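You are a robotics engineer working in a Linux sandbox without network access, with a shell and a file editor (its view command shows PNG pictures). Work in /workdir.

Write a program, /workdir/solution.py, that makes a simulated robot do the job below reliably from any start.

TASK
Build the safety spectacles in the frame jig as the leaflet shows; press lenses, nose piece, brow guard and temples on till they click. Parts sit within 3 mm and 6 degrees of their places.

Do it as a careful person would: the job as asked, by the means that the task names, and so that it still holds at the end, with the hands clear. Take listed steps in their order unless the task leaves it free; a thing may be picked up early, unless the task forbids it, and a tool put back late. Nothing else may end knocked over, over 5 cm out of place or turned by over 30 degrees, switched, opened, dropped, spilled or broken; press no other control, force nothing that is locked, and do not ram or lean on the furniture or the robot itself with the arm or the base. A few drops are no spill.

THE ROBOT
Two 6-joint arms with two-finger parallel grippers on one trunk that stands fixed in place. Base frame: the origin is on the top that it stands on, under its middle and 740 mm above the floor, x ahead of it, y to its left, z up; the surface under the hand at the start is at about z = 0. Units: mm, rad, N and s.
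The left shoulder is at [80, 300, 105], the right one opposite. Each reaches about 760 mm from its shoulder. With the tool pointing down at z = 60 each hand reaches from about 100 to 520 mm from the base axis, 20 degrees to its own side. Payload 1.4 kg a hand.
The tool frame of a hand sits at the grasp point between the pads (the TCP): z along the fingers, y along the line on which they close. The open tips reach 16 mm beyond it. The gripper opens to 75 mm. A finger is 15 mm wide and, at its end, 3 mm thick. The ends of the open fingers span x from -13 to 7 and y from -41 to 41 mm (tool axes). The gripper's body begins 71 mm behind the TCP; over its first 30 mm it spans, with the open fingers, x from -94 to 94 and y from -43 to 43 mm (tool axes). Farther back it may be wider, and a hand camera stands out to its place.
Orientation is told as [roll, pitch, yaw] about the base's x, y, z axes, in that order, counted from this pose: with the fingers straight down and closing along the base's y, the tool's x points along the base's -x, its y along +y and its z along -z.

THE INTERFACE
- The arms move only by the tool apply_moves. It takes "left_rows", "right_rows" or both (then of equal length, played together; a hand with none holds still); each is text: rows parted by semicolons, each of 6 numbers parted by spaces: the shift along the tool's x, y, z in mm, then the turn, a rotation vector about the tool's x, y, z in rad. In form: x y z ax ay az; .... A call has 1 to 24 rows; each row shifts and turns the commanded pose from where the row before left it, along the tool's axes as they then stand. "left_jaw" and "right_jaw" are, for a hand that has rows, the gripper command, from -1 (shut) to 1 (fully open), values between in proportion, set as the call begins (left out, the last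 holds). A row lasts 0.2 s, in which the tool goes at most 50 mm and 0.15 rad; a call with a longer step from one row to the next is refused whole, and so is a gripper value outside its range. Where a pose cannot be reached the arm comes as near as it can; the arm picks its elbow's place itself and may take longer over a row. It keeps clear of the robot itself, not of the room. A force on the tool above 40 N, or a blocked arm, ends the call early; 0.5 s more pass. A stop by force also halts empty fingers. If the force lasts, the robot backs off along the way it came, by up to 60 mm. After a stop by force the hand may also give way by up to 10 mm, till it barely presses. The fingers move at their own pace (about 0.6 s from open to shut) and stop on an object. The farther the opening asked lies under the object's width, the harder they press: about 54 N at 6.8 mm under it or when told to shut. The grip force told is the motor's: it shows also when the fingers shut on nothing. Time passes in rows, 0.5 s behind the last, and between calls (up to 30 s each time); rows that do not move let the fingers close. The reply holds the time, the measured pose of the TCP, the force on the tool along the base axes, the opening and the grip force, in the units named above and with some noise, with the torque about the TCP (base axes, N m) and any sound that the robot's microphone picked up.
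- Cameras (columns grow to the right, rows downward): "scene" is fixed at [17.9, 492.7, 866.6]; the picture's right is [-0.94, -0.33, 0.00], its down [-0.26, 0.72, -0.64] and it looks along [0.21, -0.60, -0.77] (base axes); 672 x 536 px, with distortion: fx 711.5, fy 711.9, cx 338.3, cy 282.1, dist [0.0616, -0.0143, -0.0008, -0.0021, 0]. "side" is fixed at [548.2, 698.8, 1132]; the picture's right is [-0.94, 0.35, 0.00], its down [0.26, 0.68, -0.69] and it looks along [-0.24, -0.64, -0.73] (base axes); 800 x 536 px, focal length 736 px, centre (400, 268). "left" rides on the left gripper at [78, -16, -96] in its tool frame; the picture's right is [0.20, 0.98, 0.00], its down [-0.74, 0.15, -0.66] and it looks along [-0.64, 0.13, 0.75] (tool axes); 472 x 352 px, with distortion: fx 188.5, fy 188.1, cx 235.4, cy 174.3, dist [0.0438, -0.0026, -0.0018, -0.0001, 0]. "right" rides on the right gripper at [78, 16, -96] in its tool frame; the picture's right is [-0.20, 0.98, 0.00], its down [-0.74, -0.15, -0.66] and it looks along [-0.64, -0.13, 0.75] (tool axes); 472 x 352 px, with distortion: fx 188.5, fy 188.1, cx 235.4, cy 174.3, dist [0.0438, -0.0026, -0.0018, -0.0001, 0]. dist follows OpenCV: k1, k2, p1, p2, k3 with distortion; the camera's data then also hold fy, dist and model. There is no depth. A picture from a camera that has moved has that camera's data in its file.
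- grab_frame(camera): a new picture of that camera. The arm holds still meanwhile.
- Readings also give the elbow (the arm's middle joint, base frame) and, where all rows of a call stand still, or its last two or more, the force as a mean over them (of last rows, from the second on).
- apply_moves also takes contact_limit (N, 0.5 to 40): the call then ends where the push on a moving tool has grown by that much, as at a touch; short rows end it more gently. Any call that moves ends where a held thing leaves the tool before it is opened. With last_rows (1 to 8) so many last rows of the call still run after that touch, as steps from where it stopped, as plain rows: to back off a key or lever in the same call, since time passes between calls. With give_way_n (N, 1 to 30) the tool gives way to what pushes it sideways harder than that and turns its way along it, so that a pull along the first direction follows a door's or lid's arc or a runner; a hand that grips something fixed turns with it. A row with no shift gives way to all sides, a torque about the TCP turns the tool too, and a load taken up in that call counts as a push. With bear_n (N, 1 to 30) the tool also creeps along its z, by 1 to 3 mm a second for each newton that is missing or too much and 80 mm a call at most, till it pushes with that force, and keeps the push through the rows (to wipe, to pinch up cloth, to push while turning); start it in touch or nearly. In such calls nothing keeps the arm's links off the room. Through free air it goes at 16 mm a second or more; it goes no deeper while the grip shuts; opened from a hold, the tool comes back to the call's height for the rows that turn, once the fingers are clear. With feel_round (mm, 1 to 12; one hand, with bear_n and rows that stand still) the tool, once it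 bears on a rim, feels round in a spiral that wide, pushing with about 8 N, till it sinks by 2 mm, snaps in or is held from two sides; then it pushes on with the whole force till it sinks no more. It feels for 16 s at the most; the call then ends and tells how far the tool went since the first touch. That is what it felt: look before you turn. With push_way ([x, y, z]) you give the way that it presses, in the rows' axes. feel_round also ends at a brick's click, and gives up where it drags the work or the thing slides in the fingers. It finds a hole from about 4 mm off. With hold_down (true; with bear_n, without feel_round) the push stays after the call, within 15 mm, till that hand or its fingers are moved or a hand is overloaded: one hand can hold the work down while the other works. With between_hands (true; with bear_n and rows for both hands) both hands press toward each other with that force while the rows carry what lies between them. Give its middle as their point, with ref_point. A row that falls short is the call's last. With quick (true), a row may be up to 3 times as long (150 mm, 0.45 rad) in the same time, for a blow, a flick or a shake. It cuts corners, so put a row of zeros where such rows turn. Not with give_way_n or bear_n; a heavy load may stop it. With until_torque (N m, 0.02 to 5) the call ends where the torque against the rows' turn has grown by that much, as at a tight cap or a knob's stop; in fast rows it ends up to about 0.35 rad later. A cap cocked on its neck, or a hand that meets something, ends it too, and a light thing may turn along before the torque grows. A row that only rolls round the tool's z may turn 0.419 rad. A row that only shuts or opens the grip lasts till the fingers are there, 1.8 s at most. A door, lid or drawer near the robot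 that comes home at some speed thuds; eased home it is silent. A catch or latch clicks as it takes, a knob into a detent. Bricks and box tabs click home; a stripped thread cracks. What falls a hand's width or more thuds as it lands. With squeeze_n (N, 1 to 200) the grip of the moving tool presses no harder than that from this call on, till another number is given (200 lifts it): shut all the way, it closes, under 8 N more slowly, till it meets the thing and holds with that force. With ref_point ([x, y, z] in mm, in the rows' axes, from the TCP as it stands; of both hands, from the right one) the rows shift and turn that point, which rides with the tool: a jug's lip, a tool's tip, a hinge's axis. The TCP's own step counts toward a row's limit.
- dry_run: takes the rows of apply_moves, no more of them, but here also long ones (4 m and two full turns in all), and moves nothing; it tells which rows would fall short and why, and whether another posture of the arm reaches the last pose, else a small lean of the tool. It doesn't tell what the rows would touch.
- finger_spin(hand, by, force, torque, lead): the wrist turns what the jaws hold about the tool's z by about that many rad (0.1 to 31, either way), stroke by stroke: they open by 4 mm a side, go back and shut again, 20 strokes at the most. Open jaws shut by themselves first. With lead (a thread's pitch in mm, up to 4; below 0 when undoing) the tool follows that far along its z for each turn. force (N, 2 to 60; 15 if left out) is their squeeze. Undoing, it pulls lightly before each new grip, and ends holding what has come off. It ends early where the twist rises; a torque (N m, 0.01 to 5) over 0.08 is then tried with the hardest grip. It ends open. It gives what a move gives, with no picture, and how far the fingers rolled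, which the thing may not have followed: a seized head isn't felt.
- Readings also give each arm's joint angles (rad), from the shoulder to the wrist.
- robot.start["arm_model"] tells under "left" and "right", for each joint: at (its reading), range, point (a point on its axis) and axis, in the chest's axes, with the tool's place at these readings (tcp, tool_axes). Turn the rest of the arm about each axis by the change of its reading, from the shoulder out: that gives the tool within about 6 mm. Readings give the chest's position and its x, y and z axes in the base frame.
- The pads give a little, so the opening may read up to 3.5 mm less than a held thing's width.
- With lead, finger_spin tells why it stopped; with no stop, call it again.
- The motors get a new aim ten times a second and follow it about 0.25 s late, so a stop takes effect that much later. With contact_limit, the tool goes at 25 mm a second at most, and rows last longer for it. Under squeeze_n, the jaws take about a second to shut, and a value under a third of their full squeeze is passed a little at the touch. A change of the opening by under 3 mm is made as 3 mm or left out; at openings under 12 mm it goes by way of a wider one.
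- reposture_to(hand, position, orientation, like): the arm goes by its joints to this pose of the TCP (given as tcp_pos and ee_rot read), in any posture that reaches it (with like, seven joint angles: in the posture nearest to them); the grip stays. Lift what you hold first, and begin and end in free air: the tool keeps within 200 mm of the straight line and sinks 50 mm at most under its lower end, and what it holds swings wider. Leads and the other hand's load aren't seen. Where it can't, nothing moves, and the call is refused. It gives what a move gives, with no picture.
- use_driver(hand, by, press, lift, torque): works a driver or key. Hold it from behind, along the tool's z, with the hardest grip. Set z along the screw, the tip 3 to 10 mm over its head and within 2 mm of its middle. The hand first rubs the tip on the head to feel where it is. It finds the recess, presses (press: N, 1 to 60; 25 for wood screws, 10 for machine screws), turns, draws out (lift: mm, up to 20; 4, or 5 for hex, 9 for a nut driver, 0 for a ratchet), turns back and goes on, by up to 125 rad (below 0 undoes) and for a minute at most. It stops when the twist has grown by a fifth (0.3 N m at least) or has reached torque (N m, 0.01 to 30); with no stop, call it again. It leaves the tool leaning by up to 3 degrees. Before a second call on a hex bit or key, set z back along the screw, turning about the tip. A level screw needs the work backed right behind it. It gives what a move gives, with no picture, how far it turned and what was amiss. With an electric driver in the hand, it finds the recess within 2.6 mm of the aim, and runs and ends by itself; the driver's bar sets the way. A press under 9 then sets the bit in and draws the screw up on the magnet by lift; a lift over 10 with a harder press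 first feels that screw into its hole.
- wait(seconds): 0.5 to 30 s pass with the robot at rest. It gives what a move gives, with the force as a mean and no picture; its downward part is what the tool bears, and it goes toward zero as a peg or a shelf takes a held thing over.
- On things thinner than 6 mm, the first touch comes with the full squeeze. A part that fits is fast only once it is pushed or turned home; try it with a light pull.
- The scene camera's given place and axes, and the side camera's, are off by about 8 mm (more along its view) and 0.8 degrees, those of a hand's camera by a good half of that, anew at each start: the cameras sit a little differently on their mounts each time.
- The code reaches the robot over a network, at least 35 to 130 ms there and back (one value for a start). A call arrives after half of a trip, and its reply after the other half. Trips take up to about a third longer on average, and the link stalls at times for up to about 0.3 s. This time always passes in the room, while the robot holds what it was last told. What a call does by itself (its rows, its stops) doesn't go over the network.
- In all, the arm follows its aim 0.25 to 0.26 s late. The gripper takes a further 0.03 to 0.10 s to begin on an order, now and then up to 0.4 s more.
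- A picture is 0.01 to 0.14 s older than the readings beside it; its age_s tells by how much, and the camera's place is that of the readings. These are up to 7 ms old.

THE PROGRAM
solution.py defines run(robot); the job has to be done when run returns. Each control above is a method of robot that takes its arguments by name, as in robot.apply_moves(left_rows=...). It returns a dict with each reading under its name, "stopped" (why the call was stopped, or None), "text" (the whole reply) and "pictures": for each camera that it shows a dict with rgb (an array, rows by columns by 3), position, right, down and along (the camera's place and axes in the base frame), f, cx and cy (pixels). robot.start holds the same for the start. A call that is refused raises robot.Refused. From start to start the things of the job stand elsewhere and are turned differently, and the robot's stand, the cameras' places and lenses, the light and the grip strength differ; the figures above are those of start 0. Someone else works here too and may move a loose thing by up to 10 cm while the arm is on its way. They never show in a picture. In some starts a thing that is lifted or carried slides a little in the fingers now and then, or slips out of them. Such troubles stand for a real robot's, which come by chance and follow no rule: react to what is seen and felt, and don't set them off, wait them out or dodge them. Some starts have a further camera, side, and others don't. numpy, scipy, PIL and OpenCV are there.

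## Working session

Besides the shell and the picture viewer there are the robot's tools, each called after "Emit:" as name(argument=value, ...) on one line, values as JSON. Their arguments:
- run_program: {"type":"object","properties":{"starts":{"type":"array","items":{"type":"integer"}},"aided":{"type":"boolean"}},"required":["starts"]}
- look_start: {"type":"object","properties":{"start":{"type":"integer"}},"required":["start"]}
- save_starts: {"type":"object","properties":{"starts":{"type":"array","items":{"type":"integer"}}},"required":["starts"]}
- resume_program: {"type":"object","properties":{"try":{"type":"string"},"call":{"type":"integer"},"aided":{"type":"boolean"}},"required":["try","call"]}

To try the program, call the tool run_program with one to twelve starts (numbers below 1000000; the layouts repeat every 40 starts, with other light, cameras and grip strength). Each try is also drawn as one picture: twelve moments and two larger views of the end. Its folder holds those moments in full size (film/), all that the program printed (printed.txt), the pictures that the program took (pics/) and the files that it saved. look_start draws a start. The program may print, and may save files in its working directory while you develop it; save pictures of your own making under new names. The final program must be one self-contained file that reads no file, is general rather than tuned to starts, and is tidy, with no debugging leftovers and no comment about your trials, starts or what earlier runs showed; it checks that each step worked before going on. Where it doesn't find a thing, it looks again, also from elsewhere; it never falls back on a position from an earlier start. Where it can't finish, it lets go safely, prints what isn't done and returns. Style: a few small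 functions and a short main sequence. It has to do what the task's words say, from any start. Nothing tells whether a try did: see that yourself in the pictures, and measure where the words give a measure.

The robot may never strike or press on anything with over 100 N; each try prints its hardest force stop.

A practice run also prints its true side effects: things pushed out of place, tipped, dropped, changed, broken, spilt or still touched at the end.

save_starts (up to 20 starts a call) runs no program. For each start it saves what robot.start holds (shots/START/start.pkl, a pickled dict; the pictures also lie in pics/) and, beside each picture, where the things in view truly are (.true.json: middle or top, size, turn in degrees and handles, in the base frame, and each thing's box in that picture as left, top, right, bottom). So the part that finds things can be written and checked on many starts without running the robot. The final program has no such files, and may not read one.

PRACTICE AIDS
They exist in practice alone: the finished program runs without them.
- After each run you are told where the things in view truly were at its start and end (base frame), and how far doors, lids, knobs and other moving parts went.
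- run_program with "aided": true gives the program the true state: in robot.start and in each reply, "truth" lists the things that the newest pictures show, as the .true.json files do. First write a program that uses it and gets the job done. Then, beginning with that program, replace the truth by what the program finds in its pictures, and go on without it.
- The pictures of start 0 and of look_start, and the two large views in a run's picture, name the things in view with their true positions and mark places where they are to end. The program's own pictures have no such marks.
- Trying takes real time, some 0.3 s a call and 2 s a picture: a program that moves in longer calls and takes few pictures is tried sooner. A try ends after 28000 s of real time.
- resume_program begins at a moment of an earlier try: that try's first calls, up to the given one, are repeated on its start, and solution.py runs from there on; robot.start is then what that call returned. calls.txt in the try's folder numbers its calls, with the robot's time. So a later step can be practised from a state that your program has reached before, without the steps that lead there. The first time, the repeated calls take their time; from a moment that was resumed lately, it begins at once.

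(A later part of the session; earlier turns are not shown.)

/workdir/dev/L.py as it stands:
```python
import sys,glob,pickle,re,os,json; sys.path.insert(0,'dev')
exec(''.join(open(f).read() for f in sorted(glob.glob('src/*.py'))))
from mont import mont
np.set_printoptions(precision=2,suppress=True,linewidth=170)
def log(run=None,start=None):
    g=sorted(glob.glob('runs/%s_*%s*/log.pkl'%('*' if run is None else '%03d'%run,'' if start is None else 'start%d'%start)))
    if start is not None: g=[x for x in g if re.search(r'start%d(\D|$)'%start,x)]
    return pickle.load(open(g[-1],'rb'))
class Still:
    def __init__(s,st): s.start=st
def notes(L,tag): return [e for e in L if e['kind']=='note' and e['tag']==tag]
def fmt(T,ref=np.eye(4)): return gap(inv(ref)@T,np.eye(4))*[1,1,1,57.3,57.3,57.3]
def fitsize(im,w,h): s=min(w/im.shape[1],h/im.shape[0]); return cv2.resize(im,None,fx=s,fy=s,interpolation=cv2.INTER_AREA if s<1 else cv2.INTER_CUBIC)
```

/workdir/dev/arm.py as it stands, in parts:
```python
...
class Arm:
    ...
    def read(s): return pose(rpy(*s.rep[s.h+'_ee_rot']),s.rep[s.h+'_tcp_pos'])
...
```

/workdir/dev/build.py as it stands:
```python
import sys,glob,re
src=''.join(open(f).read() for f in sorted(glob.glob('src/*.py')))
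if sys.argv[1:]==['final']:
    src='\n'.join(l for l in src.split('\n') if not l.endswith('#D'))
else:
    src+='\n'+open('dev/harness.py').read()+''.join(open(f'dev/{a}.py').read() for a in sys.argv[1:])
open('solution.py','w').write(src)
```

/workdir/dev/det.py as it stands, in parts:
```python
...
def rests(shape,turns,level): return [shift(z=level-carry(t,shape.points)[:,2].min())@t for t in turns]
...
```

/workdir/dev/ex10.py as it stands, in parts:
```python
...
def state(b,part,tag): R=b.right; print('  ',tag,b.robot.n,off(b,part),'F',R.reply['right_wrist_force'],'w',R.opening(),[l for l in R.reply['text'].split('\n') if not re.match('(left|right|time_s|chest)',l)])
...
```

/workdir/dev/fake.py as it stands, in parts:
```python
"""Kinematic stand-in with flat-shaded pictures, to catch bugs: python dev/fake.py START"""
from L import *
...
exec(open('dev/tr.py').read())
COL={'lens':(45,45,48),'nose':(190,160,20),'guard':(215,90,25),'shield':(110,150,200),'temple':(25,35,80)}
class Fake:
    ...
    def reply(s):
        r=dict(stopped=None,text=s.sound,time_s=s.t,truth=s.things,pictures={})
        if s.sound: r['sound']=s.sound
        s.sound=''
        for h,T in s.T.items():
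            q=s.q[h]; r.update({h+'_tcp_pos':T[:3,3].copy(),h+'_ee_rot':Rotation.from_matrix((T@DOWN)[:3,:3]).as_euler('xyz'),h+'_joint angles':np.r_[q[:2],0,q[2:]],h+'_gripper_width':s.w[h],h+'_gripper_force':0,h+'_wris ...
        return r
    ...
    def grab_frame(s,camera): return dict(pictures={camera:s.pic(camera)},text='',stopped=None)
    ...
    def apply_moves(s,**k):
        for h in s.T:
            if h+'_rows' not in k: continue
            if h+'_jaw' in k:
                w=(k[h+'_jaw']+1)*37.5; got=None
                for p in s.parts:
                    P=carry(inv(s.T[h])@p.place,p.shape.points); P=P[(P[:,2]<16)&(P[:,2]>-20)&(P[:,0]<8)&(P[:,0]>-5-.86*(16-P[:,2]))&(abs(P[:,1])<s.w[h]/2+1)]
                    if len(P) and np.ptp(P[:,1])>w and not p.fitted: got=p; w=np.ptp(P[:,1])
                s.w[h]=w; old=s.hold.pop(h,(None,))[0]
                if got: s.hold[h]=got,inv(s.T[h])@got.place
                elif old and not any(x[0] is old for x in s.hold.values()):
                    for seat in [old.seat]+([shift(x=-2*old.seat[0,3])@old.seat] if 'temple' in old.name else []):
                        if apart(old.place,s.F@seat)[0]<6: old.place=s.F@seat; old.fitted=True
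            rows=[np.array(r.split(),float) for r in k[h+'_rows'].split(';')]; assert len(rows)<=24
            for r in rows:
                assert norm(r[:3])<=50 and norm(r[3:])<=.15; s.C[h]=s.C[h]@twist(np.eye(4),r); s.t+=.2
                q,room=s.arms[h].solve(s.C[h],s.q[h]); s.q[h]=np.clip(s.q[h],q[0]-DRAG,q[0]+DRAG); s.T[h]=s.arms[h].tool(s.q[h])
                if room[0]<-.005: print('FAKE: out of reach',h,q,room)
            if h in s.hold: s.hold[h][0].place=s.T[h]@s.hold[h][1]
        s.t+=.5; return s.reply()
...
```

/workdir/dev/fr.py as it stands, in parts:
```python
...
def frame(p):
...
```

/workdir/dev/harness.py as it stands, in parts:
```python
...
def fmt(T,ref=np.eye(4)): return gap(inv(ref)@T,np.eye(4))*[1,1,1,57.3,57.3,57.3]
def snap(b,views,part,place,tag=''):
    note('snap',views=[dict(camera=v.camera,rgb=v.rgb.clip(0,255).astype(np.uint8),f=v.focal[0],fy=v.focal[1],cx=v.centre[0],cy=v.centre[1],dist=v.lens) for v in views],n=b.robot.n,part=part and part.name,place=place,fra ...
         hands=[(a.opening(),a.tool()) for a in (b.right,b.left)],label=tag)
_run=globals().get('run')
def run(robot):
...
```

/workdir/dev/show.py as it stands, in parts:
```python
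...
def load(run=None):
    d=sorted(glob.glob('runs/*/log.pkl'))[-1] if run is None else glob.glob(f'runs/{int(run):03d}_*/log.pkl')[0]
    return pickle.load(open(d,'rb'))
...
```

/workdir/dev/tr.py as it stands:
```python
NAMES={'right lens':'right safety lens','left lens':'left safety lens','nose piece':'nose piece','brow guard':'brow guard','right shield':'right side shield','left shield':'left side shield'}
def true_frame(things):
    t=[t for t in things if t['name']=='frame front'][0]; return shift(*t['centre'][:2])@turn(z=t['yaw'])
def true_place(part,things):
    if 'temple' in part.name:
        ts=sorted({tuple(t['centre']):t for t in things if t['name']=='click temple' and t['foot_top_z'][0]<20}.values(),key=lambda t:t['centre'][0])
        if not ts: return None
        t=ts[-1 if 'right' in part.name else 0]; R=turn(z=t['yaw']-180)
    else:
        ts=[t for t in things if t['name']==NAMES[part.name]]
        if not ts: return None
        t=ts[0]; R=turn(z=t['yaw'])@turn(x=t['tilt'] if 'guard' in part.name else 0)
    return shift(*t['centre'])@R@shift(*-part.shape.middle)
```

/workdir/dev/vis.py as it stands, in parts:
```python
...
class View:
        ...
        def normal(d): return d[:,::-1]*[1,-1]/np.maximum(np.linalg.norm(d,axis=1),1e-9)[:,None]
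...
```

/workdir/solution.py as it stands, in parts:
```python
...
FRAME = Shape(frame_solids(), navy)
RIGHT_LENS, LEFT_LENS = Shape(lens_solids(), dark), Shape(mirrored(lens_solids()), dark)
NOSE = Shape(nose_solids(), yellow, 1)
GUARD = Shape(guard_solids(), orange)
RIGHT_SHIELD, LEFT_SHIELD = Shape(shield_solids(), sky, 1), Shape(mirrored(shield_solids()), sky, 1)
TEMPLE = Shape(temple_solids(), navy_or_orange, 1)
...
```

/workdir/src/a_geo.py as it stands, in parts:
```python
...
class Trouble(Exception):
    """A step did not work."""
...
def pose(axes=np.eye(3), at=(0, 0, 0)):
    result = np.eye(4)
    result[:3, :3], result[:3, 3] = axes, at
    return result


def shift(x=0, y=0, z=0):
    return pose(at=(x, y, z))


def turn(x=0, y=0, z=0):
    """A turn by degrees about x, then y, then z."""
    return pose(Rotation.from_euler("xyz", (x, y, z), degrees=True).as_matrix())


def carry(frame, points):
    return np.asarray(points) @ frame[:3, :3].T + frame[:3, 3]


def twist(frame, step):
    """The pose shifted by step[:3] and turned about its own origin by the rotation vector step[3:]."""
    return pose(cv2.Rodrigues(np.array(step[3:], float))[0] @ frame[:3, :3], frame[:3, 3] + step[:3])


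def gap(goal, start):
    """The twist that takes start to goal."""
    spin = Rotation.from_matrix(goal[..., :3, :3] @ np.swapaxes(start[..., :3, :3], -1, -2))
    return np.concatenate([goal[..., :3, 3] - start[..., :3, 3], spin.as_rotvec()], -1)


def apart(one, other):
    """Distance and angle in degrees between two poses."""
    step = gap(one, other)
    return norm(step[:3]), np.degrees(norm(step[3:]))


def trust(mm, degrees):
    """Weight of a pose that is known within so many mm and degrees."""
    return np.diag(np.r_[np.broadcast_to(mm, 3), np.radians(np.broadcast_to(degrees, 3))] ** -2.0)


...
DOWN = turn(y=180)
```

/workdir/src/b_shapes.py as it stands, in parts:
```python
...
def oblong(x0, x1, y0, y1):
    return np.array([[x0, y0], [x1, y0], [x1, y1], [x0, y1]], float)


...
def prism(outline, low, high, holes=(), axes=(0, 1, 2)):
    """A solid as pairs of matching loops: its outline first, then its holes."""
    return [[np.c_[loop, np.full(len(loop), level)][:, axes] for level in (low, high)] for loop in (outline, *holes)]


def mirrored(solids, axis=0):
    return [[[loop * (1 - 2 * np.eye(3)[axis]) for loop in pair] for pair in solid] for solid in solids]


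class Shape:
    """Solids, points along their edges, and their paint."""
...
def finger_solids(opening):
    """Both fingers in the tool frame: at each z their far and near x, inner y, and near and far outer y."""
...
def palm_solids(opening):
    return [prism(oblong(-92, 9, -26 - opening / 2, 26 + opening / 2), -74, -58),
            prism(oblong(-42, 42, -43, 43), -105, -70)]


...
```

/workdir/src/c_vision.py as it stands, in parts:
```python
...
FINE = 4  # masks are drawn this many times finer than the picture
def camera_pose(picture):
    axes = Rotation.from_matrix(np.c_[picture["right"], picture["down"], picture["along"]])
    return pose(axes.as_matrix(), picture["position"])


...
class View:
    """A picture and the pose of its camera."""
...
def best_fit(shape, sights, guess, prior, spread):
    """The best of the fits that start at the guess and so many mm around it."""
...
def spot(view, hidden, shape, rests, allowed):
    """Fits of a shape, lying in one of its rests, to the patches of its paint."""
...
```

```bash
cd /workdir && cat > src/d_arm.py <<'EOF'


# ---------------------------------------------------------------- arms

JOINTS = [0, 1, 3, 4, 5, 6]
SHOULDER = np.eye(6)[1]
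GAIN = np.array([80, 80, 80, 10, 10, 10]) * 1e3  # N mm for each rad that a joint is off its aim
DRAG = np.array([4, 13, 10, 9, 9, 9]) * 1e-3  # rad by which friction keeps a joint behind its aim
WRIST_BALLS = np.array([(80, 0, -104, 30), (77, 0, -131, 38), (0, 0, -112, 46), (0, 0, -145, 38),
                        (0, 42, -85, 22), (0, -42, -85, 22)], float)
LINK_RADIUS = 38
TIPS = shift(1.4, 0, 16)


def hand_points(opening):
    """Points that cover the fingers and the palm."""
    loops = [a + (b - a) * t for solid in finger_solids(opening) for a, b in solid for t in (0, 1 / 3, 2 / 3, 0.99)]
    fingers = [np.linspace(loop[k], loop[k + 1], int(np.ptp(loop[:, 0]) ** 0.5) + 1) for loop in loops for k in (0, 2)]
    palm = product(np.linspace(-92, 40, 12), np.linspace(-1, 1, 7) * (26 + opening / 2), [-71])
    return np.vstack(fingers + [point for point in palm if point[0] < 10 or abs(point[1]) < 44])


class Arm:
    """One arm. Its joint angles are the true ones as far as they are known: the readings plus bias."""

    def __init__(self, robot, side):
        self.robot, self.side, self.reply = robot, side, robot.start
        model, chest = robot.start["arm_model"][side], np.array(robot.start["chest position"])
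        self.zero, self.limits, self.pivots, axes = (np.array(model[key], float)[JOINTS]
                                                     for key in ("at", "range", "point", "axis"))
        self.pivots, self.axes = self.pivots + chest, axes / norm(axes, axis=1)[:, None]
        self.home = pose(Rotation.from_matrix(np.array(model["tool_axes"]).T).as_matrix(), model["tcp"] + chest)
        self.bias, self.offset, self.lag = np.zeros(6), np.zeros(3), DRAG.copy()
        self.mount = inv(self.reading()) @ camera_pose(robot.start["pictures"][side])
        self.eye = self.mount  # where the camera truly sits on the tool
        self.aim = self.reading()
        self.load = self.held = None  # the part in the fingers and its pose in the tool
        self.snaps = 0  # how many were heard

    def correct(self, bias, offset):
        """Takes on errors of the joint readings and of the base's place."""
        move = shift(*(offset - self.offset))
        self.pivots, self.home, self.aim = carry(move, self.pivots), move @ self.home, move @ self.aim
        self.bias, self.offset = bias, offset

    def chain(self, angles):
        """Tool poses, joint pivots and joint axes for rows of joint angles."""
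        angles = np.atleast_2d(angles)
        links, pivots, axes = np.tile(np.eye(4), (len(angles), 1, 1)), [], []
        for change, pivot, axis in zip((angles - self.zero).T, self.pivots, self.axes):
            pivots.append(links[:, :3, :3] @ pivot + links[:, :3, 3])
            axes.append(links[:, :3, :3] @ axis)
            step = np.tile(np.eye(4), (len(angles), 1, 1))
            step[:, :3, :3] = Rotation.from_rotvec(change[:, None] * axis).as_matrix()
            step[:, :3, 3] = pivot - step[:, :3, :3] @ pivot
            links = links @ step
        return links @ self.home, np.stack(pivots, 1), np.stack(axes, 1)

    def tool(self, angles=None):
        return self.chain(self.angles() if angles is None else angles)[0][0]

    def rates(self, angles, point):
        """How a point that rides with the tool shifts and turns with each joint."""
        _, pivots, axes = self.chain(angles)
        return np.c_[np.cross(axes[0], point - pivots[0]), axes[0]].T

    def solve(self, tools, seed=None):
        """Joint angles for tool poses, and how far they stay from their limits (negative: out of reach)."""
        tools = np.reshape(tools, (-1, 4, 4))
        angles = np.tile([0, 0.45, 1.4, 1.2, 1.57, 0] if seed is None else seed, (len(tools), 1))
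        if seed is None:
            angles[:, 0] = np.arctan2(*(tools[:, :2, 3] - 150 * tools[:, :2, 2] - self.pivots[0, :2]).T[::-1])
            angles[:, 5] = angles[:, 0] - np.arctan2(-tools[:, 0, 1], tools[:, 1, 1])
        for _ in range(30):
            now, pivots, axes = self.chain(angles)
            miss = gap(tools, now) * [1, 1, 1, 200, 200, 200]
            if np.abs(miss).max() < 1e-3:
                break
            rates = np.concatenate([np.cross(axes, now[:, None, :3, 3] - pivots), 200 * axes], 2)
            step = np.linalg.solve(rates @ rates.transpose(0, 2, 1) + np.eye(6), rates @ miss[..., None])[..., 0]
            angles += step / np.maximum(1, np.abs(step).max(1) / 0.4)[:, None]
        angles[:, 5] = (angles[:, 5] + np.pi) % (2 * np.pi) - np.pi
        room = np.minimum(angles - self.bias - self.limits[:, 0], self.limits[:, 1] - angles + self.bias).min(1)
        room = np.minimum(room, np.minimum(2.7 - angles[:, 2], 1.3 - np.abs(angles[:, 4] - np.pi / 2)))
        return angles, np.where(norm(miss, axis=1) < 0.5, room, -1)

    def reading(self):
        return (pose(Rotation.from_euler("xyz", self.reply[self.side + "_ee_rot"]).as_matrix(),
                     self.offset + self.reply[self.side + "_tcp_pos"]) @ DOWN)

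    def angles(self, reading=None):
        seed = np.array(self.reply[self.side + "_joint angles"])[JOINTS]
        return self.solve(self.reading() if reading is None else reading, seed)[0][0] + self.bias

    def opening(self):
        return self.reply[self.side + "_gripper_width"]

    def body(self, angles, opening):
        """Centres and radii of balls that cover the links, the wrist, the hand and its load."""
        tools, pivots, _ = self.chain(angles)
        points = hand_points(opening)
        radii = 0.06 * (16 - points[:, 2])
        if self.load:
            points = np.vstack([points, carry(self.held, self.load.shape.points[::12])])
        hand = np.vstack([WRIST_BALLS[:, :3], points]) @ tools[:, :3, :3].transpose(0, 2, 1) + tools[:, None, :3, 3]
        links = np.stack([pivots[:, k] + (pivots[:, k + 1] - pivots[:, k]) * t for k, count in enumerate((1, 6, 6, 2))
                          for t in np.arange(count) / count], 1)
        return (np.hstack([links, hand]),
                np.r_[np.full(15, LINK_RADIUS), WRIST_BALLS[:, 3], radii, np.zeros(len(points) - len(radii))])

    def play(self, angles, opening=None, **options):
        """Sends the aim through rows of joint angles."""
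        if opening is not None:
            options[self.side + "_jaw"] = float(np.clip(opening / 37.5 - 1, -1, 1))
        rows = []
        for aim in self.chain(np.array(angles) - self.bias)[0]:
            step = gap(inv(self.aim) @ aim, np.eye(4))
            count = int(max(norm(step[:3]) / 48, norm(step[3:]) / 0.145)) + 1
            back = Rotation.from_rotvec(np.outer(np.arange(count), -step[3:] / count))
            rows += [" ".join(f"{value:.5f}" for value in np.r_[moved, step[3:]] / count)
                     for moved in back.apply(step[:3])]
            self.aim = aim
        for first in range(0, len(rows), 24):
            self.reply = self.robot.apply_moves(**{self.side + "_rows": "; ".join(rows[first:first + 24])}, **options)
            self.snaps += "snap" in str(self.reply.get("heard"))
            if self.reply.get("heard"): print("   heard", self.robot.n, self.reply["heard"])  #D
            if self.reply["stopped"] or "out of reach" in self.reply["text"]:
                print("STOP", self.robot.n, self.reply["stopped"], [l for l in self.reply["text"].split("\n") if "reach" in l])  #D
                self.aim = self.reading()
                raise Trouble(f"the {self.side} arm was stopped: {self.reply['stopped'] or 'out of reach'}")

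    def between(self, start, goal, pace):
        """Joint angles on the way from start to goal, so many mm apart."""
        probe = self.chain(np.linspace(start, goal, 9))[0]
        steps = gap(probe[1:], probe[:-1])
        length = 8 * max(norm(steps[:, :3], axis=1).max(), 250 * norm(steps[:, 3:], axis=1).max())
        return list(np.linspace(start, goal, int(length / pace) + 2)[1:])

    def glide(self, tool, pace=8, opening=None):
        """Moves the tool on a straight line, aiming past the joints' friction."""
        start = self.angles()
        here = self.tool(start)
        step = gap(tool, here)
        count = int(max(norm(step[:3]), 200 * norm(step[3:])) / pace) + 1
        way = self.solve([twist(here, step * t) for t in np.linspace(0, 1, count + 1)[1:]], start)[0]
        way = np.clip(way, *(self.limits.T + self.bias + [[0.025], [-0.025]]))
        way += DRAG * np.clip((way[-1] - start) / 0.004, -1, 1)
        self.play(list(way) + [way[-1]], opening)

    def rise(self, height, pace=8):
        self.glide(shift(z=height) @ self.tool(), pace)

    def jaws(self, opening, squeeze=200):
        self.play([self.angles()] * 5, opening, squeeze_n=squeeze)

    def landing(self, angles, rider, level):
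        """The joint angles after the shoulder alone has taken a pose that rides with the tool to a level."""
        for _ in range(3):
            point = (self.tool(angles) @ rider)[:3, 3]
            angles = angles + SHOULDER * (level - point[2]) / self.rates(angles, point)[2, 1]
        return angles

    def nudge(self, change):
        """Turns joints by a little. They stick, so each takes a run-up, and its lag is learnt."""
        moving, goal = change != 0, self.angles() + change
        back, ahead = goal - moving * (0.02 + DRAG), goal + moving * self.lag
        self.play([back, back, ahead, ahead])
        self.lag = np.clip(self.lag + 0.6 * moving * np.clip(goal - self.angles(), -0.005, 0.005), 0, 0.025)

    def line_up(self, rider, goal, within):
        """Sets the wrist so that a landing takes the rider to within so many mm of the goal."""
        for _ in range(10):
            landing = self.landing(self.angles(), rider, goal[2, 3])
            place = self.tool(landing) @ rider
            rates = self.rates(landing, place[:3, 3])
            rates = (rates - np.outer(rates[:, 1], rates[2] / rates[2, 1]))[[0, 1, 5], 3:]
            change = np.linalg.solve(rates, gap(goal, place)[[0, 1, 5]])
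            change *= np.abs(change) > within / np.array([240, 190, 35])
            if not change.any():
                break
            self.nudge(np.r_[0, 0, 0, np.clip(change, -0.05, 0.05)])
        print("     line", _, gap(goal, place)[[0, 1, 5]] * [1, 1, 57.3], self.lag * 1e3)  #D

    def land(self, rider, level):
        """Takes the rider to a level by the shoulder alone, while friction holds the other joints."""
        start = self.angles()
        goal = self.landing(start, rider, level)
        drag = SHOULDER * self.lag * np.sign(goal - start)
        self.play([angles + drag for angles in self.between(start, goal, 2) + [goal]])

    def push(self, rider, force):
        """Bears straight down on the rider with about that force."""
        start = self.angles()
        extra = -force * self.rates(start, (self.tool(start) @ rider)[:3, 3])[2] / GAIN + SHOULDER * DRAG
        self.play([start + extra * share for share in (0.8, 0.9, 1, 1)])

    def look(self):
        """A view from the hand's camera; it keeps the joint readings that go with it."""
        picture = self.robot.grab_frame(camera=self.side)["pictures"][self.side]
        angles = self.angles(shift(*self.offset) @ camera_pose(picture) @ inv(self.mount))
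        view = View(picture, self.tool(angles) @ self.eye)
        view.readings, view.tool = angles - self.bias, self.tool(angles)
        return view
EOF
cat > src/e_bench.py <<'EOF'


# ---------------------------------------------------------------- parts

Grip = namedtuple("Grip", "tool width cost")  # the tool's pose in the part's frame, and the part's width there
ACROSS_X, ACROSS_Y, ACROSS_Z = turn(z=90) @ DOWN, DOWN, turn(x=90) @ DOWN
UPRIGHT, UPSIDE_DOWN = [np.eye(4)], [turn(y=180)]
ON_EDGE, ON_SIDE = [turn(x=90), turn(x=-90)], [turn(y=90), turn(y=-90)]


def block(*sides):
    return prism(oblong(*sides[:4]), *sides[4:])


def boxes(solids, place):
    """Each solid's bounding box, as the way into its frame and its half sizes."""
    corners = [np.vstack(solid[0]) for solid in solids]
    return [(inv(place @ shift(*(each.min(0) + each.max(0)) / 2)), np.ptp(each, axis=0) / 2) for each in corners]


def clearance(blocks, centres, radii=0):
    """How far each row of balls stays from the boxes."""
    room = np.full(centres.shape[:-2], np.inf)
    for inward, half in blocks:
        outside = np.abs(carry(inward, centres)) - half
        distance = norm(np.maximum(outside, 0), axis=-1) + np.minimum(outside.max(-1), 0)
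        room = np.minimum(room, (distance - radii).min(-1))
    return room


class Part:
    """A part and its seat in the frame.

    entry is how high over the seat it meets its peg or rim; spots tell where it may be pinched, turns how it may lie,
    and stand is the board that it waits on.
    """

    def __init__(self, name, shape, seat, entry, spots, turns, stand=(), squeeze=200, clicks=True):
        self.name, self.shape, self.seat, self.entry = name, shape, shift(*seat), entry
        self.stand, self.squeeze, self.clicks = stand, squeeze, clicks
        self.rests = [shift(z=-carry(each, shape.points)[:, 2].min()) @ each for each in turns]
        self.place, self.fitted, self.handled = None, False, False
        self.grips = []
        for point, facing, width, cost in spots:
            points = hand_points(width + 3)
            for angle, roll in product(range(0, 360, 10), (0, 180)):
                tool = shift(*point) @ facing @ turn(y=angle) @ turn(z=roll) @ inv(TIPS)
                if clearance(boxes(shape.solids, np.eye(4)), carry(tool, points)) > 0:
                    self.grips.append(Grip(tool, width, cost))

    def middle(self):
        return carry(self.place, self.shape.middle)

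    def ways_to_lie(self):
        on_stand = [shift(z=-self.stand[0][0][0][0, 2])] if self.stand else []
        return on_stand if on_stand and not self.handled else on_stand + self.rests


def lens(name, shape, side):
    spots = [((x * side, 0, 1.5), ACROSS_Y, 35.8, abs(x - 4) / 6) for x in (0, 4)]
    spots += [((x, 0, 2.5), ACROSS_Z, 5, 3) for x in (-14, 14)]
    stand = [block(-46, 46, -42, 150, -20, -12), block(-11, 11, -11, 11, -12, -1)]
    return Part(name, shape, (35 * side, -2.85, 24.2), 2.65, spots, UPRIGHT + UPSIDE_DOWN, stand)


def nose_piece():
    spots = [((0, 1.5, z), ACROSS_X, 12, abs(z - 4) / 3) for z in (4, 6, 8)] + [((0, -2, 6), ACROSS_Z, 12, 2)]
    turns = UPRIGHT + UPSIDE_DOWN + [turn(y=90) @ turn(z=-12), turn(y=-90) @ turn(z=12), turn(x=-90)]
    return Part("nose piece", NOSE, (0, 6.8, 26.85), 6.15, spots, turns, squeeze=12)


def brow_guard():
    spots = [((x, 0, 5), ACROSS_Y, 8, abs(abs(x) - 17) / 10) for x in (-42, -22, -17, 17, 22, 42)]
    spots += [((x, y, 6.2), ACROSS_Z, 12.5, 1) for x in (-8, 8) for y in (-2, 2)]
    return Part("brow guard", GUARD, (0, 21, 26.85), 5.15, spots, UPRIGHT + UPSIDE_DOWN + ON_EDGE)


PEG = [block(-46, 46, -40, 40, -8, 0), block(-1.3, 1.3, -3, 3, 0, 12)]


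def shield(name, shape, side):
    spots = [((5 * side, y, z), ACROSS_X, 1.6, cost) for y, z, cost in ((-2, 26, 0), (-8, 18, 1), (-20, 10, 2))]
    return Part(name, shape, (69 * side, 15, 37.5), 18, spots, UPRIGHT + ON_SIDE, PEG, clicks=False)


def temple(name, side):
    spots = [((0, 0, z), facing, width, cost + abs(z - 45) / 20) for z in (30, 45, 60)
             for facing, width, cost in ((ACROSS_X, 4.2, 0), (ACROSS_Y, 12.3 - z / 12.4, 3))]
    return Part(name, TEMPLE, (69 * side, 15, 44.3), 11.2, spots, ON_SIDE, PEG)


def all_parts():
    """The parts in the leaflet's order."""
    return [lens("right lens", RIGHT_LENS, 1), lens("left lens", LEFT_LENS, -1), nose_piece(), brow_guard(),
            shield("right shield", RIGHT_SHIELD, 1), shield("left shield", LEFT_SHIELD, -1),
            temple("right temple", 1), temple("left temple", -1)]


# ---------------------------------------------------------------- the bench

# Fixed things around the frame, in its axes.
HINGE = [block(64.5, 73.7, 6.2, 25, 26, 37.5), block(67.7, 70.3, 12.1, 17.9, 37, 55.5), block(28, 32, 19, 23, 26, 32)]
JIG = [block(-88, 88, -39, 39, 0, 8), block(-78, 78, -29, 29, 8, 25), block(-1.6, 1.6, 4, 9.6, 26, 33)]
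ROOM = [block(-2000, 2000, -2000, 2000, -100, 0), block(-2000, 2000, 390, 500, 0, 900),
        block(-900, -330, -150, 400, 0, 45), block(-900, -330, 185, 400, 0, 280)]
LEAFLET = boxes([block(-260, 260, -2, 330, -200, 0)], shift(y=186) @ turn(x=54))
UNSEEN = [block(105, 600, -200, 200, 0, 135), block(-600, -105, -200, 200, 0, 135)]
MAST = [block(-30, 70, -50, 50, 0, 110), block(-10, 50, -30, 30, 0, 900)]


def between_bodies(body, other):
    """How far each pose of one arm's balls stays from the other arm's."""
    (centres, radii), ((fixed,), sizes) = body, other
    big = sizes > 10
    balls = norm(centres[:, :, None] - fixed[big], axis=3) - sizes[big]
    points = cKDTree(fixed[~big]).query(centres, distance_upper_bound=120)[0] - 3
    return (np.minimum(balls.min(2), points) - radii).min(1)


class Bench:
    """The two arms and what is known of the things around them."""

    def __init__(self, robot):
        self.robot, self.right, self.left = robot, Arm(robot, "right"), Arm(robot, "left")
        self.parts = all_parts()
        self.frame = None
        self.unseen = UNSEEN  # where tall things may stand that are not yet found
        self.stands = {}
        self.dice = np.random.default_rng(0)

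    def other(self, arm):
        return self.left if arm is self.right else self.right

    def blocks(self, without=None):
        if self.frame is None:
            return boxes(MAST + [block(0, 900, -900, 900, -100, 135), block(520, 900, -900, 900, 0, 280)], np.eye(4))
        blocks = boxes(JIG + ROOM + HINGE + mirrored(HINGE) + self.unseen, self.frame) + boxes(MAST, np.eye(4))
        blocks += [(inward @ inv(self.frame), half) for inward, half in LEAFLET] + sum(self.stands.values(), [])
        for part in self.parts:
            if part.place is not None and part is not without:
                blocks += boxes(part.shape.solids, part.place)
        return blocks

    def room(self, arm, angles, opening, without=None, other=None):
        """How far the arm stays from the things, from itself and from the other arm, for rows of joint angles."""
        centres, radii = arm.body(angles, opening)
        own = (norm(centres[:, 15:, None] - centres[:, None, :6], axis=3).min(2) - radii[15:]).min(1) - LINK_RADIUS
        other = other or self.other(arm).body(self.other(arm).angles(), self.other(arm).opening())
        return np.min([clearance(self.blocks(without), centres[:, 3:], radii[3:]), own - 6,
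                       between_bodies((centres, radii), other)], 0)

    def route(self, arm, goal, opening):
        """Joint angles at the corners of a clear way to the goal."""
        start = arm.angles()
        ends = self.room(arm, [start, goal], opening) - 1
        for trial in range(400):
            size = min(trial / 80, 1)
            lift = self.dice.uniform([-0.2, -1, -0.7, -0.7, 0, 0], [0.2, 0, 0.7, 0.7, 0, 0]) * size
            lead = self.dice.uniform(0, 1, 6) ** 2 * size * (goal - start)
            bends = np.clip([start + lift + lead * (trial % 2), goal + lift - lead * (trial % 3 == 0)],
                            *(arm.limits.T + arm.bias + [[0.03], [-0.03]]))
            corners = [start, *bends, goal] if trial else [start, goal]
            way = np.vstack([arm.between(a, b, 12) for a, b in zip(corners, corners[1:])])
            tips = arm.chain([start, goal, *way])[0][:, :3, 3]
            need = np.minimum((ends[:, None] + 0.3 * norm(tips[2:] - tips[:2, None], axis=2)).min(0), 16)
            if all((self.room(arm, way[k::4], opening) >= need[k::4]).all() for k in (2, 0, 1, 3) if k < len(way)):
                return corners
        raise Trouble(f"no clear way for the {arm.side} arm")

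    def travel(self, arm, goal):
        corners, rows = self.route(arm, goal, arm.opening()), []
        for start, end in zip(corners, corners[1:]):
            past = end + DRAG * np.clip((end - start) / 0.02, -1, 1)
            rows += arm.between(start, past, 32) + [past]
        arm.play(rows)

    def park(self, arm):
        """Takes an arm out of the other's way and out of the cameras' view."""
        outward = np.sign(arm.pivots[0, 1]) * 0.5
        goal = np.array([outward, 0.1, 1.2, 0.8, np.pi / 2, 0])
        if np.abs(goal - arm.angles()).max() > 0.1:
            self.travel(arm, goal)
EOF
cat > src/f_look.py <<'EOF'


# ---------------------------------------------------------------- looking

def hidden(bench, view, without=None):
    """What the robot and the fitted parts cover in a view."""
    things = [(part.shape.solids, part.place) for part in bench.parts if part.fitted and part is not without]
    things += [(MAST, np.eye(4))] * (view.camera[2, 3] > 600)
    balls = []
    for arm in (bench.right, bench.left):
        things.append((finger_solids(arm.opening()) + palm_solids(arm.opening()), arm.tool()))
        things += [(arm.load.shape.solids, arm.tool() @ arm.held)] if arm.load and arm.load is not without else []
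        (centres,), radii = arm.body(arm.angles(), 0)
        balls += zip(carry(inv(view.camera), centres[:21]), radii)
    mask = view.mask(things)
    for centre, radius in balls:
        if centre[2] > 3 * radius:
            size = FINE * view.focal[0] * radius / centre[2]
            cv2.circle(mask, view.spots(centre[None])[0].astype(int), int(size), 1, -1)
    return mask


def viewpoints(bench, arm, point, distance, toward=(0, 0, -1), spread=0.35):
    """Clear joint angles from which the hand's camera sees a point over the fingers, in about the direction toward."""
    ray = np.array([-0.3, -0.06 * np.sign(arm.eye[1, 3]), 0.95])
    back = inv(pose(Rotation.align_vectors([ray], [(0, 0, 1)])[0].as_matrix(), arm.eye[:3, 3] + distance * ray))
    along = pose(Rotation.align_vectors([toward], [(0, 0.01, 1)])[0].as_matrix(), point)
    leans = sorted(bench.dice.normal(0, spread, (300, 2)), key=norm)
    angles, room = arm.solve([along @ twist(turn(z=bench.dice.uniform(0, 360)), np.r_[0, 0, 0, lean, 0]) @ back
                              for lean in leans])
    angles = angles[room > 0.08][:80]
    return angles[bench.room(arm, angles, arm.opening()) > 15] if len(angles) else angles


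def look_at(bench, arm, point, distance, toward=(0, 0, -1), spread=0.35):
    """A view of a point from about so far."""
    for wider in (1, 1.15, 1.3, 1.6):
        options = viewpoints(bench, arm, point, distance * wider, toward, spread * wider ** 2)
        if len(options):
            best = np.argmin(norm(options - arm.angles(), axis=1) + np.arange(len(options)) / 8)
            bench.travel(arm, options[best])
            return arm.look()
    raise Trouble("no clear place to look from")


def find_eye(arm):
    """Learns where the camera truly sits from its picture of the open fingers."""
    view, opening = arm.look(), arm.opening()
    view.camera = arm.eye
    sight = view, view.mask([(palm_solids(opening), np.eye(4))])
    fit = best_fit(Shape(finger_solids(opening), GREY), [sight], np.eye(4), trust(6, 0.3), 5)
    print("eye", arm.side, fmt(fit.place), round(fit.quality, 2))  #D
    arm.eye = inv(fit.place) @ arm.eye if fit.quality > 0.7 else arm.eye
    return fit.quality > 0.7


def fixed_views(bench):
    """Views from the fixed cameras, set right by the frame once that is found."""
    for camera in sorted(set(bench.robot.start["pictures"]) - {"left", "right"}):
        picture = bench.robot.grab_frame(camera=camera)["pictures"][camera]
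        view = View(picture, camera_pose(picture))
        if bench.frame is not None:
            fit = best_fit(FRAME, [(view, hidden(bench, view))], bench.frame, trust(15, 0.8), 15)
            view.camera = bench.frame @ inv(fit.place) @ view.camera if fit.quality > 0.7 else view.camera
        yield view


def overviews(bench):
    """Views of the bench: from the fixed cameras, then from the right hand at one place after another."""
    yield from fixed_views(bench)
    for reach, bearing in product((260, 400, 170), (25, -15, 55, 5, -45, 40)):
        point = np.r_[bench.right.pivots[0, :2], 0] + carry(turn(z=bearing), (reach, 0, 0))
        try:
            yield look_at(bench, bench.right, point, 250)
        except Trouble:
            continue


def spot_frame(bench, view):
    fits = spot(view, hidden(bench, view), FRAME, UPRIGHT, lambda point: 100 < point[0] < 480 and abs(point[1]) < 500)
    return fits[0].place if fits and fits[0].quality > 0.6 and fits[0].misfit < 0.12 else None


def find_frame(bench):
    for view in overviews(bench):
        place = spot_frame(bench, view)
        if place is not None:
            bench.frame = shift(*place[:2, 3]) @ turn(z=np.degrees(np.arctan2(place[1, 0], place[0, 0])))
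            return
    raise Trouble("the frame is not to be seen")


def calibrate(bench, arm, count, distance):
    """Learns the errors of an arm's joint readings from views of the frame; the right arm also fixes its place."""
    seen, used, first = [], [arm.angles()], bench.frame
    scales = np.r_[[0.04] * 6, 2, 2, 2, [20, 20, 0.05] if arm is bench.right else [0.1, 0.1, 0.001]]

    def adopt(values):
        offset = (arm.home - arm.tool(arm.zero + values[:6]))[:3, 3] + values[6:9]
        arm.correct(values[:6], offset)
        bench.frame = twist(first, np.r_[values[9:11], 0, 0, 0, values[11]])

    def misses(shares):
        adopt(shares * scales)
        cameras = arm.chain([readings + arm.bias for readings, _ in seen])[0] @ arm.eye
        steps = gap(cameras @ np.array([local for _, local in seen]) @ shift(z=25), bench.frame @ shift(z=25))
        return np.r_[(steps * [1, 1, 1, 150, 100, 150]).ravel(), shares]

    for attempt in range(count + 8):
        options = viewpoints(bench, arm, carry(bench.frame, (0, 0, 25)), distance + 10 * attempt % 70, spread=0.45)
        if len(options):
            novelty = norm((options[:, None] - used) * [3, 2, 2, 2, 2, 1], axis=2).min(1)
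            used.append(options[np.argmax(novelty) if seen else 0])
            bench.travel(arm, used[-1])
            view = arm.look()
            guess = bench.frame if len(seen) > 1 else spot_frame(bench, view)
            fit = best_fit(FRAME, [(view, hidden(bench, view))], bench.frame if guess is None else guess, trust(15, 5), 6)
            print("cal", fmt(fit.place, bench.frame), round(fit.quality, 2), fit.count)  #D
            if fit.quality > 0.7 and fit.count > 150:
                seen.append((view.readings, inv(view.camera) @ fit.place))
                result = least_squares(misses, np.zeros(12), loss="soft_l1").x
                adopt(result * scales)
        if len(seen) == count:
            print("bias", arm.side, arm.bias * 1e3, arm.offset, fmt(bench.frame), np.std(misses(result)[:-12].reshape(-1, 6), 0))  #D
            return
    raise Trouble("the frame is not to be seen from the hand")


def spot_part(bench, part, view, shunned=()):
    """Fits of a part to what a view shows on the bench, away from its twin and from shunned points."""
    twins = [other.middle() for other in bench.parts
             if other is not part and other.place is not None and other.shape.paint is part.shape.paint]

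    def allowed(point):
        x, y, _ = carry(inv(bench.frame), point)
        return -340 < x < 430 and -290 < y < 205 and all(norm((point - other)[:2]) > 25 for other in [*twins, *shunned])

    cover = hidden(bench, view, part)
    if part.shape.paint in (BLACK, NAVY_AND_ORANGE):
        cover |= view.mask([(FRAME.solids, bench.frame)])
    return [fit for fit in spot(view, cover, part.shape, part.ways_to_lie(), allowed)
            if fit.quality > 0.45 and fit.misfit < 0.13]


def search(bench, parts, shunned=()):
    """Finds roughly where parts are."""
    for view in overviews(bench):
        for part in parts:
            fits = spot_part(bench, part, view, shunned) if part.place is None else []
            if fits:
                part.place = fits[0].place
                print("found", part.name, part.middle(), round(fits[0].quality, 2), round(fits[0].misfit, 3))  #D
        if all(part.place is not None for part in parts):
            return
    raise Trouble("not to be seen: " + ", ".join(part.name for part in parts if part.place is None))


def refit(bench, view, part, place, mm, degrees):
    """The fit of a part, known within so many mm and degrees, to a view."""
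    sights = [(view, hidden(bench, view, part))]
    fit = best_fit(part.shape, sights, place @ shift(*part.shape.middle) @ shift(*-part.shape.middle), trust(mm, degrees), 2.5)
    print("  refit", bench.robot.n, part.name, fmt(fit.place, place), round(fit.quality, 2), fit.count)  #D
    snap(bench, [view], part, fit.place)  #D
    return fit


def locate(bench, part):
    """Finds from close by just how a part lies; where it is not, searches again."""
    shunned = []
    for _ in range(6):
        if part.place is None:
            search(bench, [part], shunned)
        point = part.middle()
        tall = part.shape is TEMPLE or not part.clicks
        side = part.place[:3, 0] * np.sign(part.place[1, 0]) if tall else np.zeros(3)
        view = look_at(bench, bench.right, point, 150, (0, 0, -1) - 0.7 * side)
        fits = [fit for fit in spot_part(bench, part, view)
                if norm(carry(fit.place, part.shape.middle) - point) < (40 if part.stand else 150)]
        print("locate", part.name, [(round(f.quality, 2), round(f.misfit, 3), f.count) for f in fits])  #D
        if fits:
            fit = refit(bench, view, part, fits[0].place, [5, 5, 3], 2 if part.stand else 10)
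            if fit.quality > 0.55:
                part.place = fit.place
                if part.stand and not part.handled:
                    bench.stands[part] = boxes(part.stand, part.place)
                return
        shunned, part.place = shunned + [point] * (len(shunned) > 0 or not fits), None
    raise Trouble(f"the {part.name} is not to be seen from close by")


def sight_frame(bench, view):
    """Notes where the frame is by a view; the joints' play makes it seem to move a little."""
    fit = best_fit(FRAME, [(view, hidden(bench, view))], bench.frame, trust([3, 3, 1], 0.5), 2)
    print("  frame", bench.robot.n, fmt(fit.place), round(fit.quality, 2), fit.count)  #D
    if fit.quality < 0.5:
        raise Trouble("the frame is not as expected")
    bench.frame = fit.place
    for part in bench.parts:
        part.place = bench.frame @ part.seat if part.fitted else part.place


MEETING = shift(270, -60, 150) @ turn(y=-25, z=10) @ DOWN


def inspect(bench, part):
    """Learns from both hands' cameras just how the part sits in the right hand."""
    right, left = bench.right, bench.left
    bench.travel(right, right.solve(MEETING)[0][0])
    for _ in range(3):
        tool, opening = right.tool(), right.opening()
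        side = look_at(bench, left, carry(tool, (0, 0, 15)), 165, (0.1, -1, 0.15), 0.12)
        cover = [(finger_solids(left.opening()) + palm_solids(left.opening()), side.tool), (palm_solids(opening), tool)]
        hand = best_fit(Shape(finger_solids(opening), GREY), [(side, side.mask(cover))], tool, trust(5, 1), 6)
        side.camera = tool @ inv(hand.place) @ side.camera
        views = [side, right.look()]
        fit = best_fit(part.shape, [(view, hidden(bench, view, part)) for view in views], tool @ right.held, trust(4, 8), 3)
        print("  inspect", bench.robot.n, "hand", fmt(hand.place, tool), round(hand.quality, 2), "part", fmt(fit.place, tool @ right.held), round(fit.quality, 2), fit.count)  #D
        snap(bench, views, part, fit.place)  #D
        if hand.quality > 0.6 and fit.quality > 0.5:
            right.held = inv(tool) @ fit.place
            bench.park(left)
            return
    bench.park(left)
    raise Trouble(f"the {part.name} is not as expected in the hand")
EOF
cat > src/g_job.py <<'EOF'


# ---------------------------------------------------------------- taking parts

def usable(bench, arm, part, place, grips, lift, slack):
    """The cost of each grip in which the arm can hold the part at a place and lift it; inf where it can't."""
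    costs = np.full(len(grips), np.inf)
    tools = place @ np.array([grip.tool for grip in grips])
    steep = np.flatnonzero(tools[:, 2, 2] < -0.3)
    if len(steep):
        (low, room), (high, high_room) = arm.solve(tools[steep]), arm.solve(shift(z=lift) @ tools[steep])
        for k, start, end, spare in zip(steep, low, high, np.minimum(room, high_room)):
            clear = spare > 0.05 and bench.room(arm, np.linspace(start, end, 3), grips[k].width + slack, part).min()
            if clear > 0.5:
                costs[k] = grips[k].cost + np.degrees(np.arccos(-tools[k, 2, 2])) / 12 + 0.1 / spare + 2 / clear
    return costs


def seat_costs(bench, part):
    place = bench.frame @ part.seat @ shift(z=min(part.entry, 2))
    return usable(bench, bench.right, part, place, part.grips, part.entry + 14, 4)


def table_costs(bench, part, place, grips):
    return usable(bench, bench.right, part, place, grips, 25, 10)


def close_on(arm, part, place, grip):
    arm.jaws(0, part.squeeze)
    print("  closed", arm.robot.n, arm.side, arm.opening(), "miss", fmt(arm.tool(), place @ grip.tool))  #D
    if not 0.4 * grip.width < arm.opening() < grip.width + 3:
        arm.jaws(grip.width + 14)
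        arm.glide(arm.tool() @ shift(z=-25))
        raise Trouble(f"the fingers missed the {part.name}")
    held = inv(arm.tool()) @ place
    off = gap(held @ grip.tool @ TIPS, TIPS)
    arm.load, arm.held = part, TIPS @ twist(np.eye(4), -off * [0, 1, 0, 1, 0, 1]) @ inv(TIPS) @ held


def pick(bench, part, grip):
    """Takes a part up from where it lies."""
    arm = bench.right
    goal = arm.solve(part.place @ grip.tool)[0][0]
    opening = next((grip.width + slack for slack in (36, 26, 18)
                    if bench.room(arm, [goal], grip.width + slack, part)[0] > 1), grip.width + 10)
    arm.jaws(opening)
    for height in (25, 9):
        tips = part.place @ grip.tool @ TIPS
        hover = arm.landing(arm.solve(part.place @ grip.tool)[0][0], TIPS, tips[2, 3] + height)
        if height > 20:
            bench.travel(arm, hover)
        else:
            arm.glide(arm.tool(hover))
        fit = refit(bench, arm.look(), part, part.place, [3, 3, 1.5], [1, 1, 3] if part.stand else 3)
        if fit.quality < 0.5 or apart(fit.place, part.place)[0] > 10:
            arm.rise(20)
            raise Trouble(f"the {part.name} is not where it was")
        part.place = fit.place
    tips = part.place @ grip.tool @ TIPS
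    arm.line_up(TIPS, tips, 0.7)
    arm.land(TIPS, tips[2, 3])
    for _ in range(4):
        rest = arm.landing(arm.angles(), TIPS, tips[2, 3]) - arm.angles()
        if abs(rest[1]) > 0.0025:
            arm.nudge(SHOULDER * rest)
    place, part.place, part.handled = part.place, None, True
    close_on(arm, part, place, grip)
    arm.rise(25)


def let_go(arm, slack=12):
    arm.jaws(arm.opening() + slack)
    arm.load = arm.held = None


def put_down(bench, part, place):
    arm = bench.right
    bench.travel(arm, arm.solve(shift(z=22) @ place @ inv(arm.held))[0][0])
    arm.glide(place @ inv(arm.held), 4)
    part.place = arm.tool() @ arm.held
    let_go(arm)
    arm.rise(25)


def free_places(bench, part, rests):
    """Poses of the part on free table, in easy reach of the right hand."""
    base, blocks = np.r_[bench.right.pivots[0, :2], 0], bench.blocks(part)
    for _ in range(150):
        point = base + carry(turn(z=bench.dice.uniform(-40, 70)), (bench.dice.uniform(210, 380), 0, 0))
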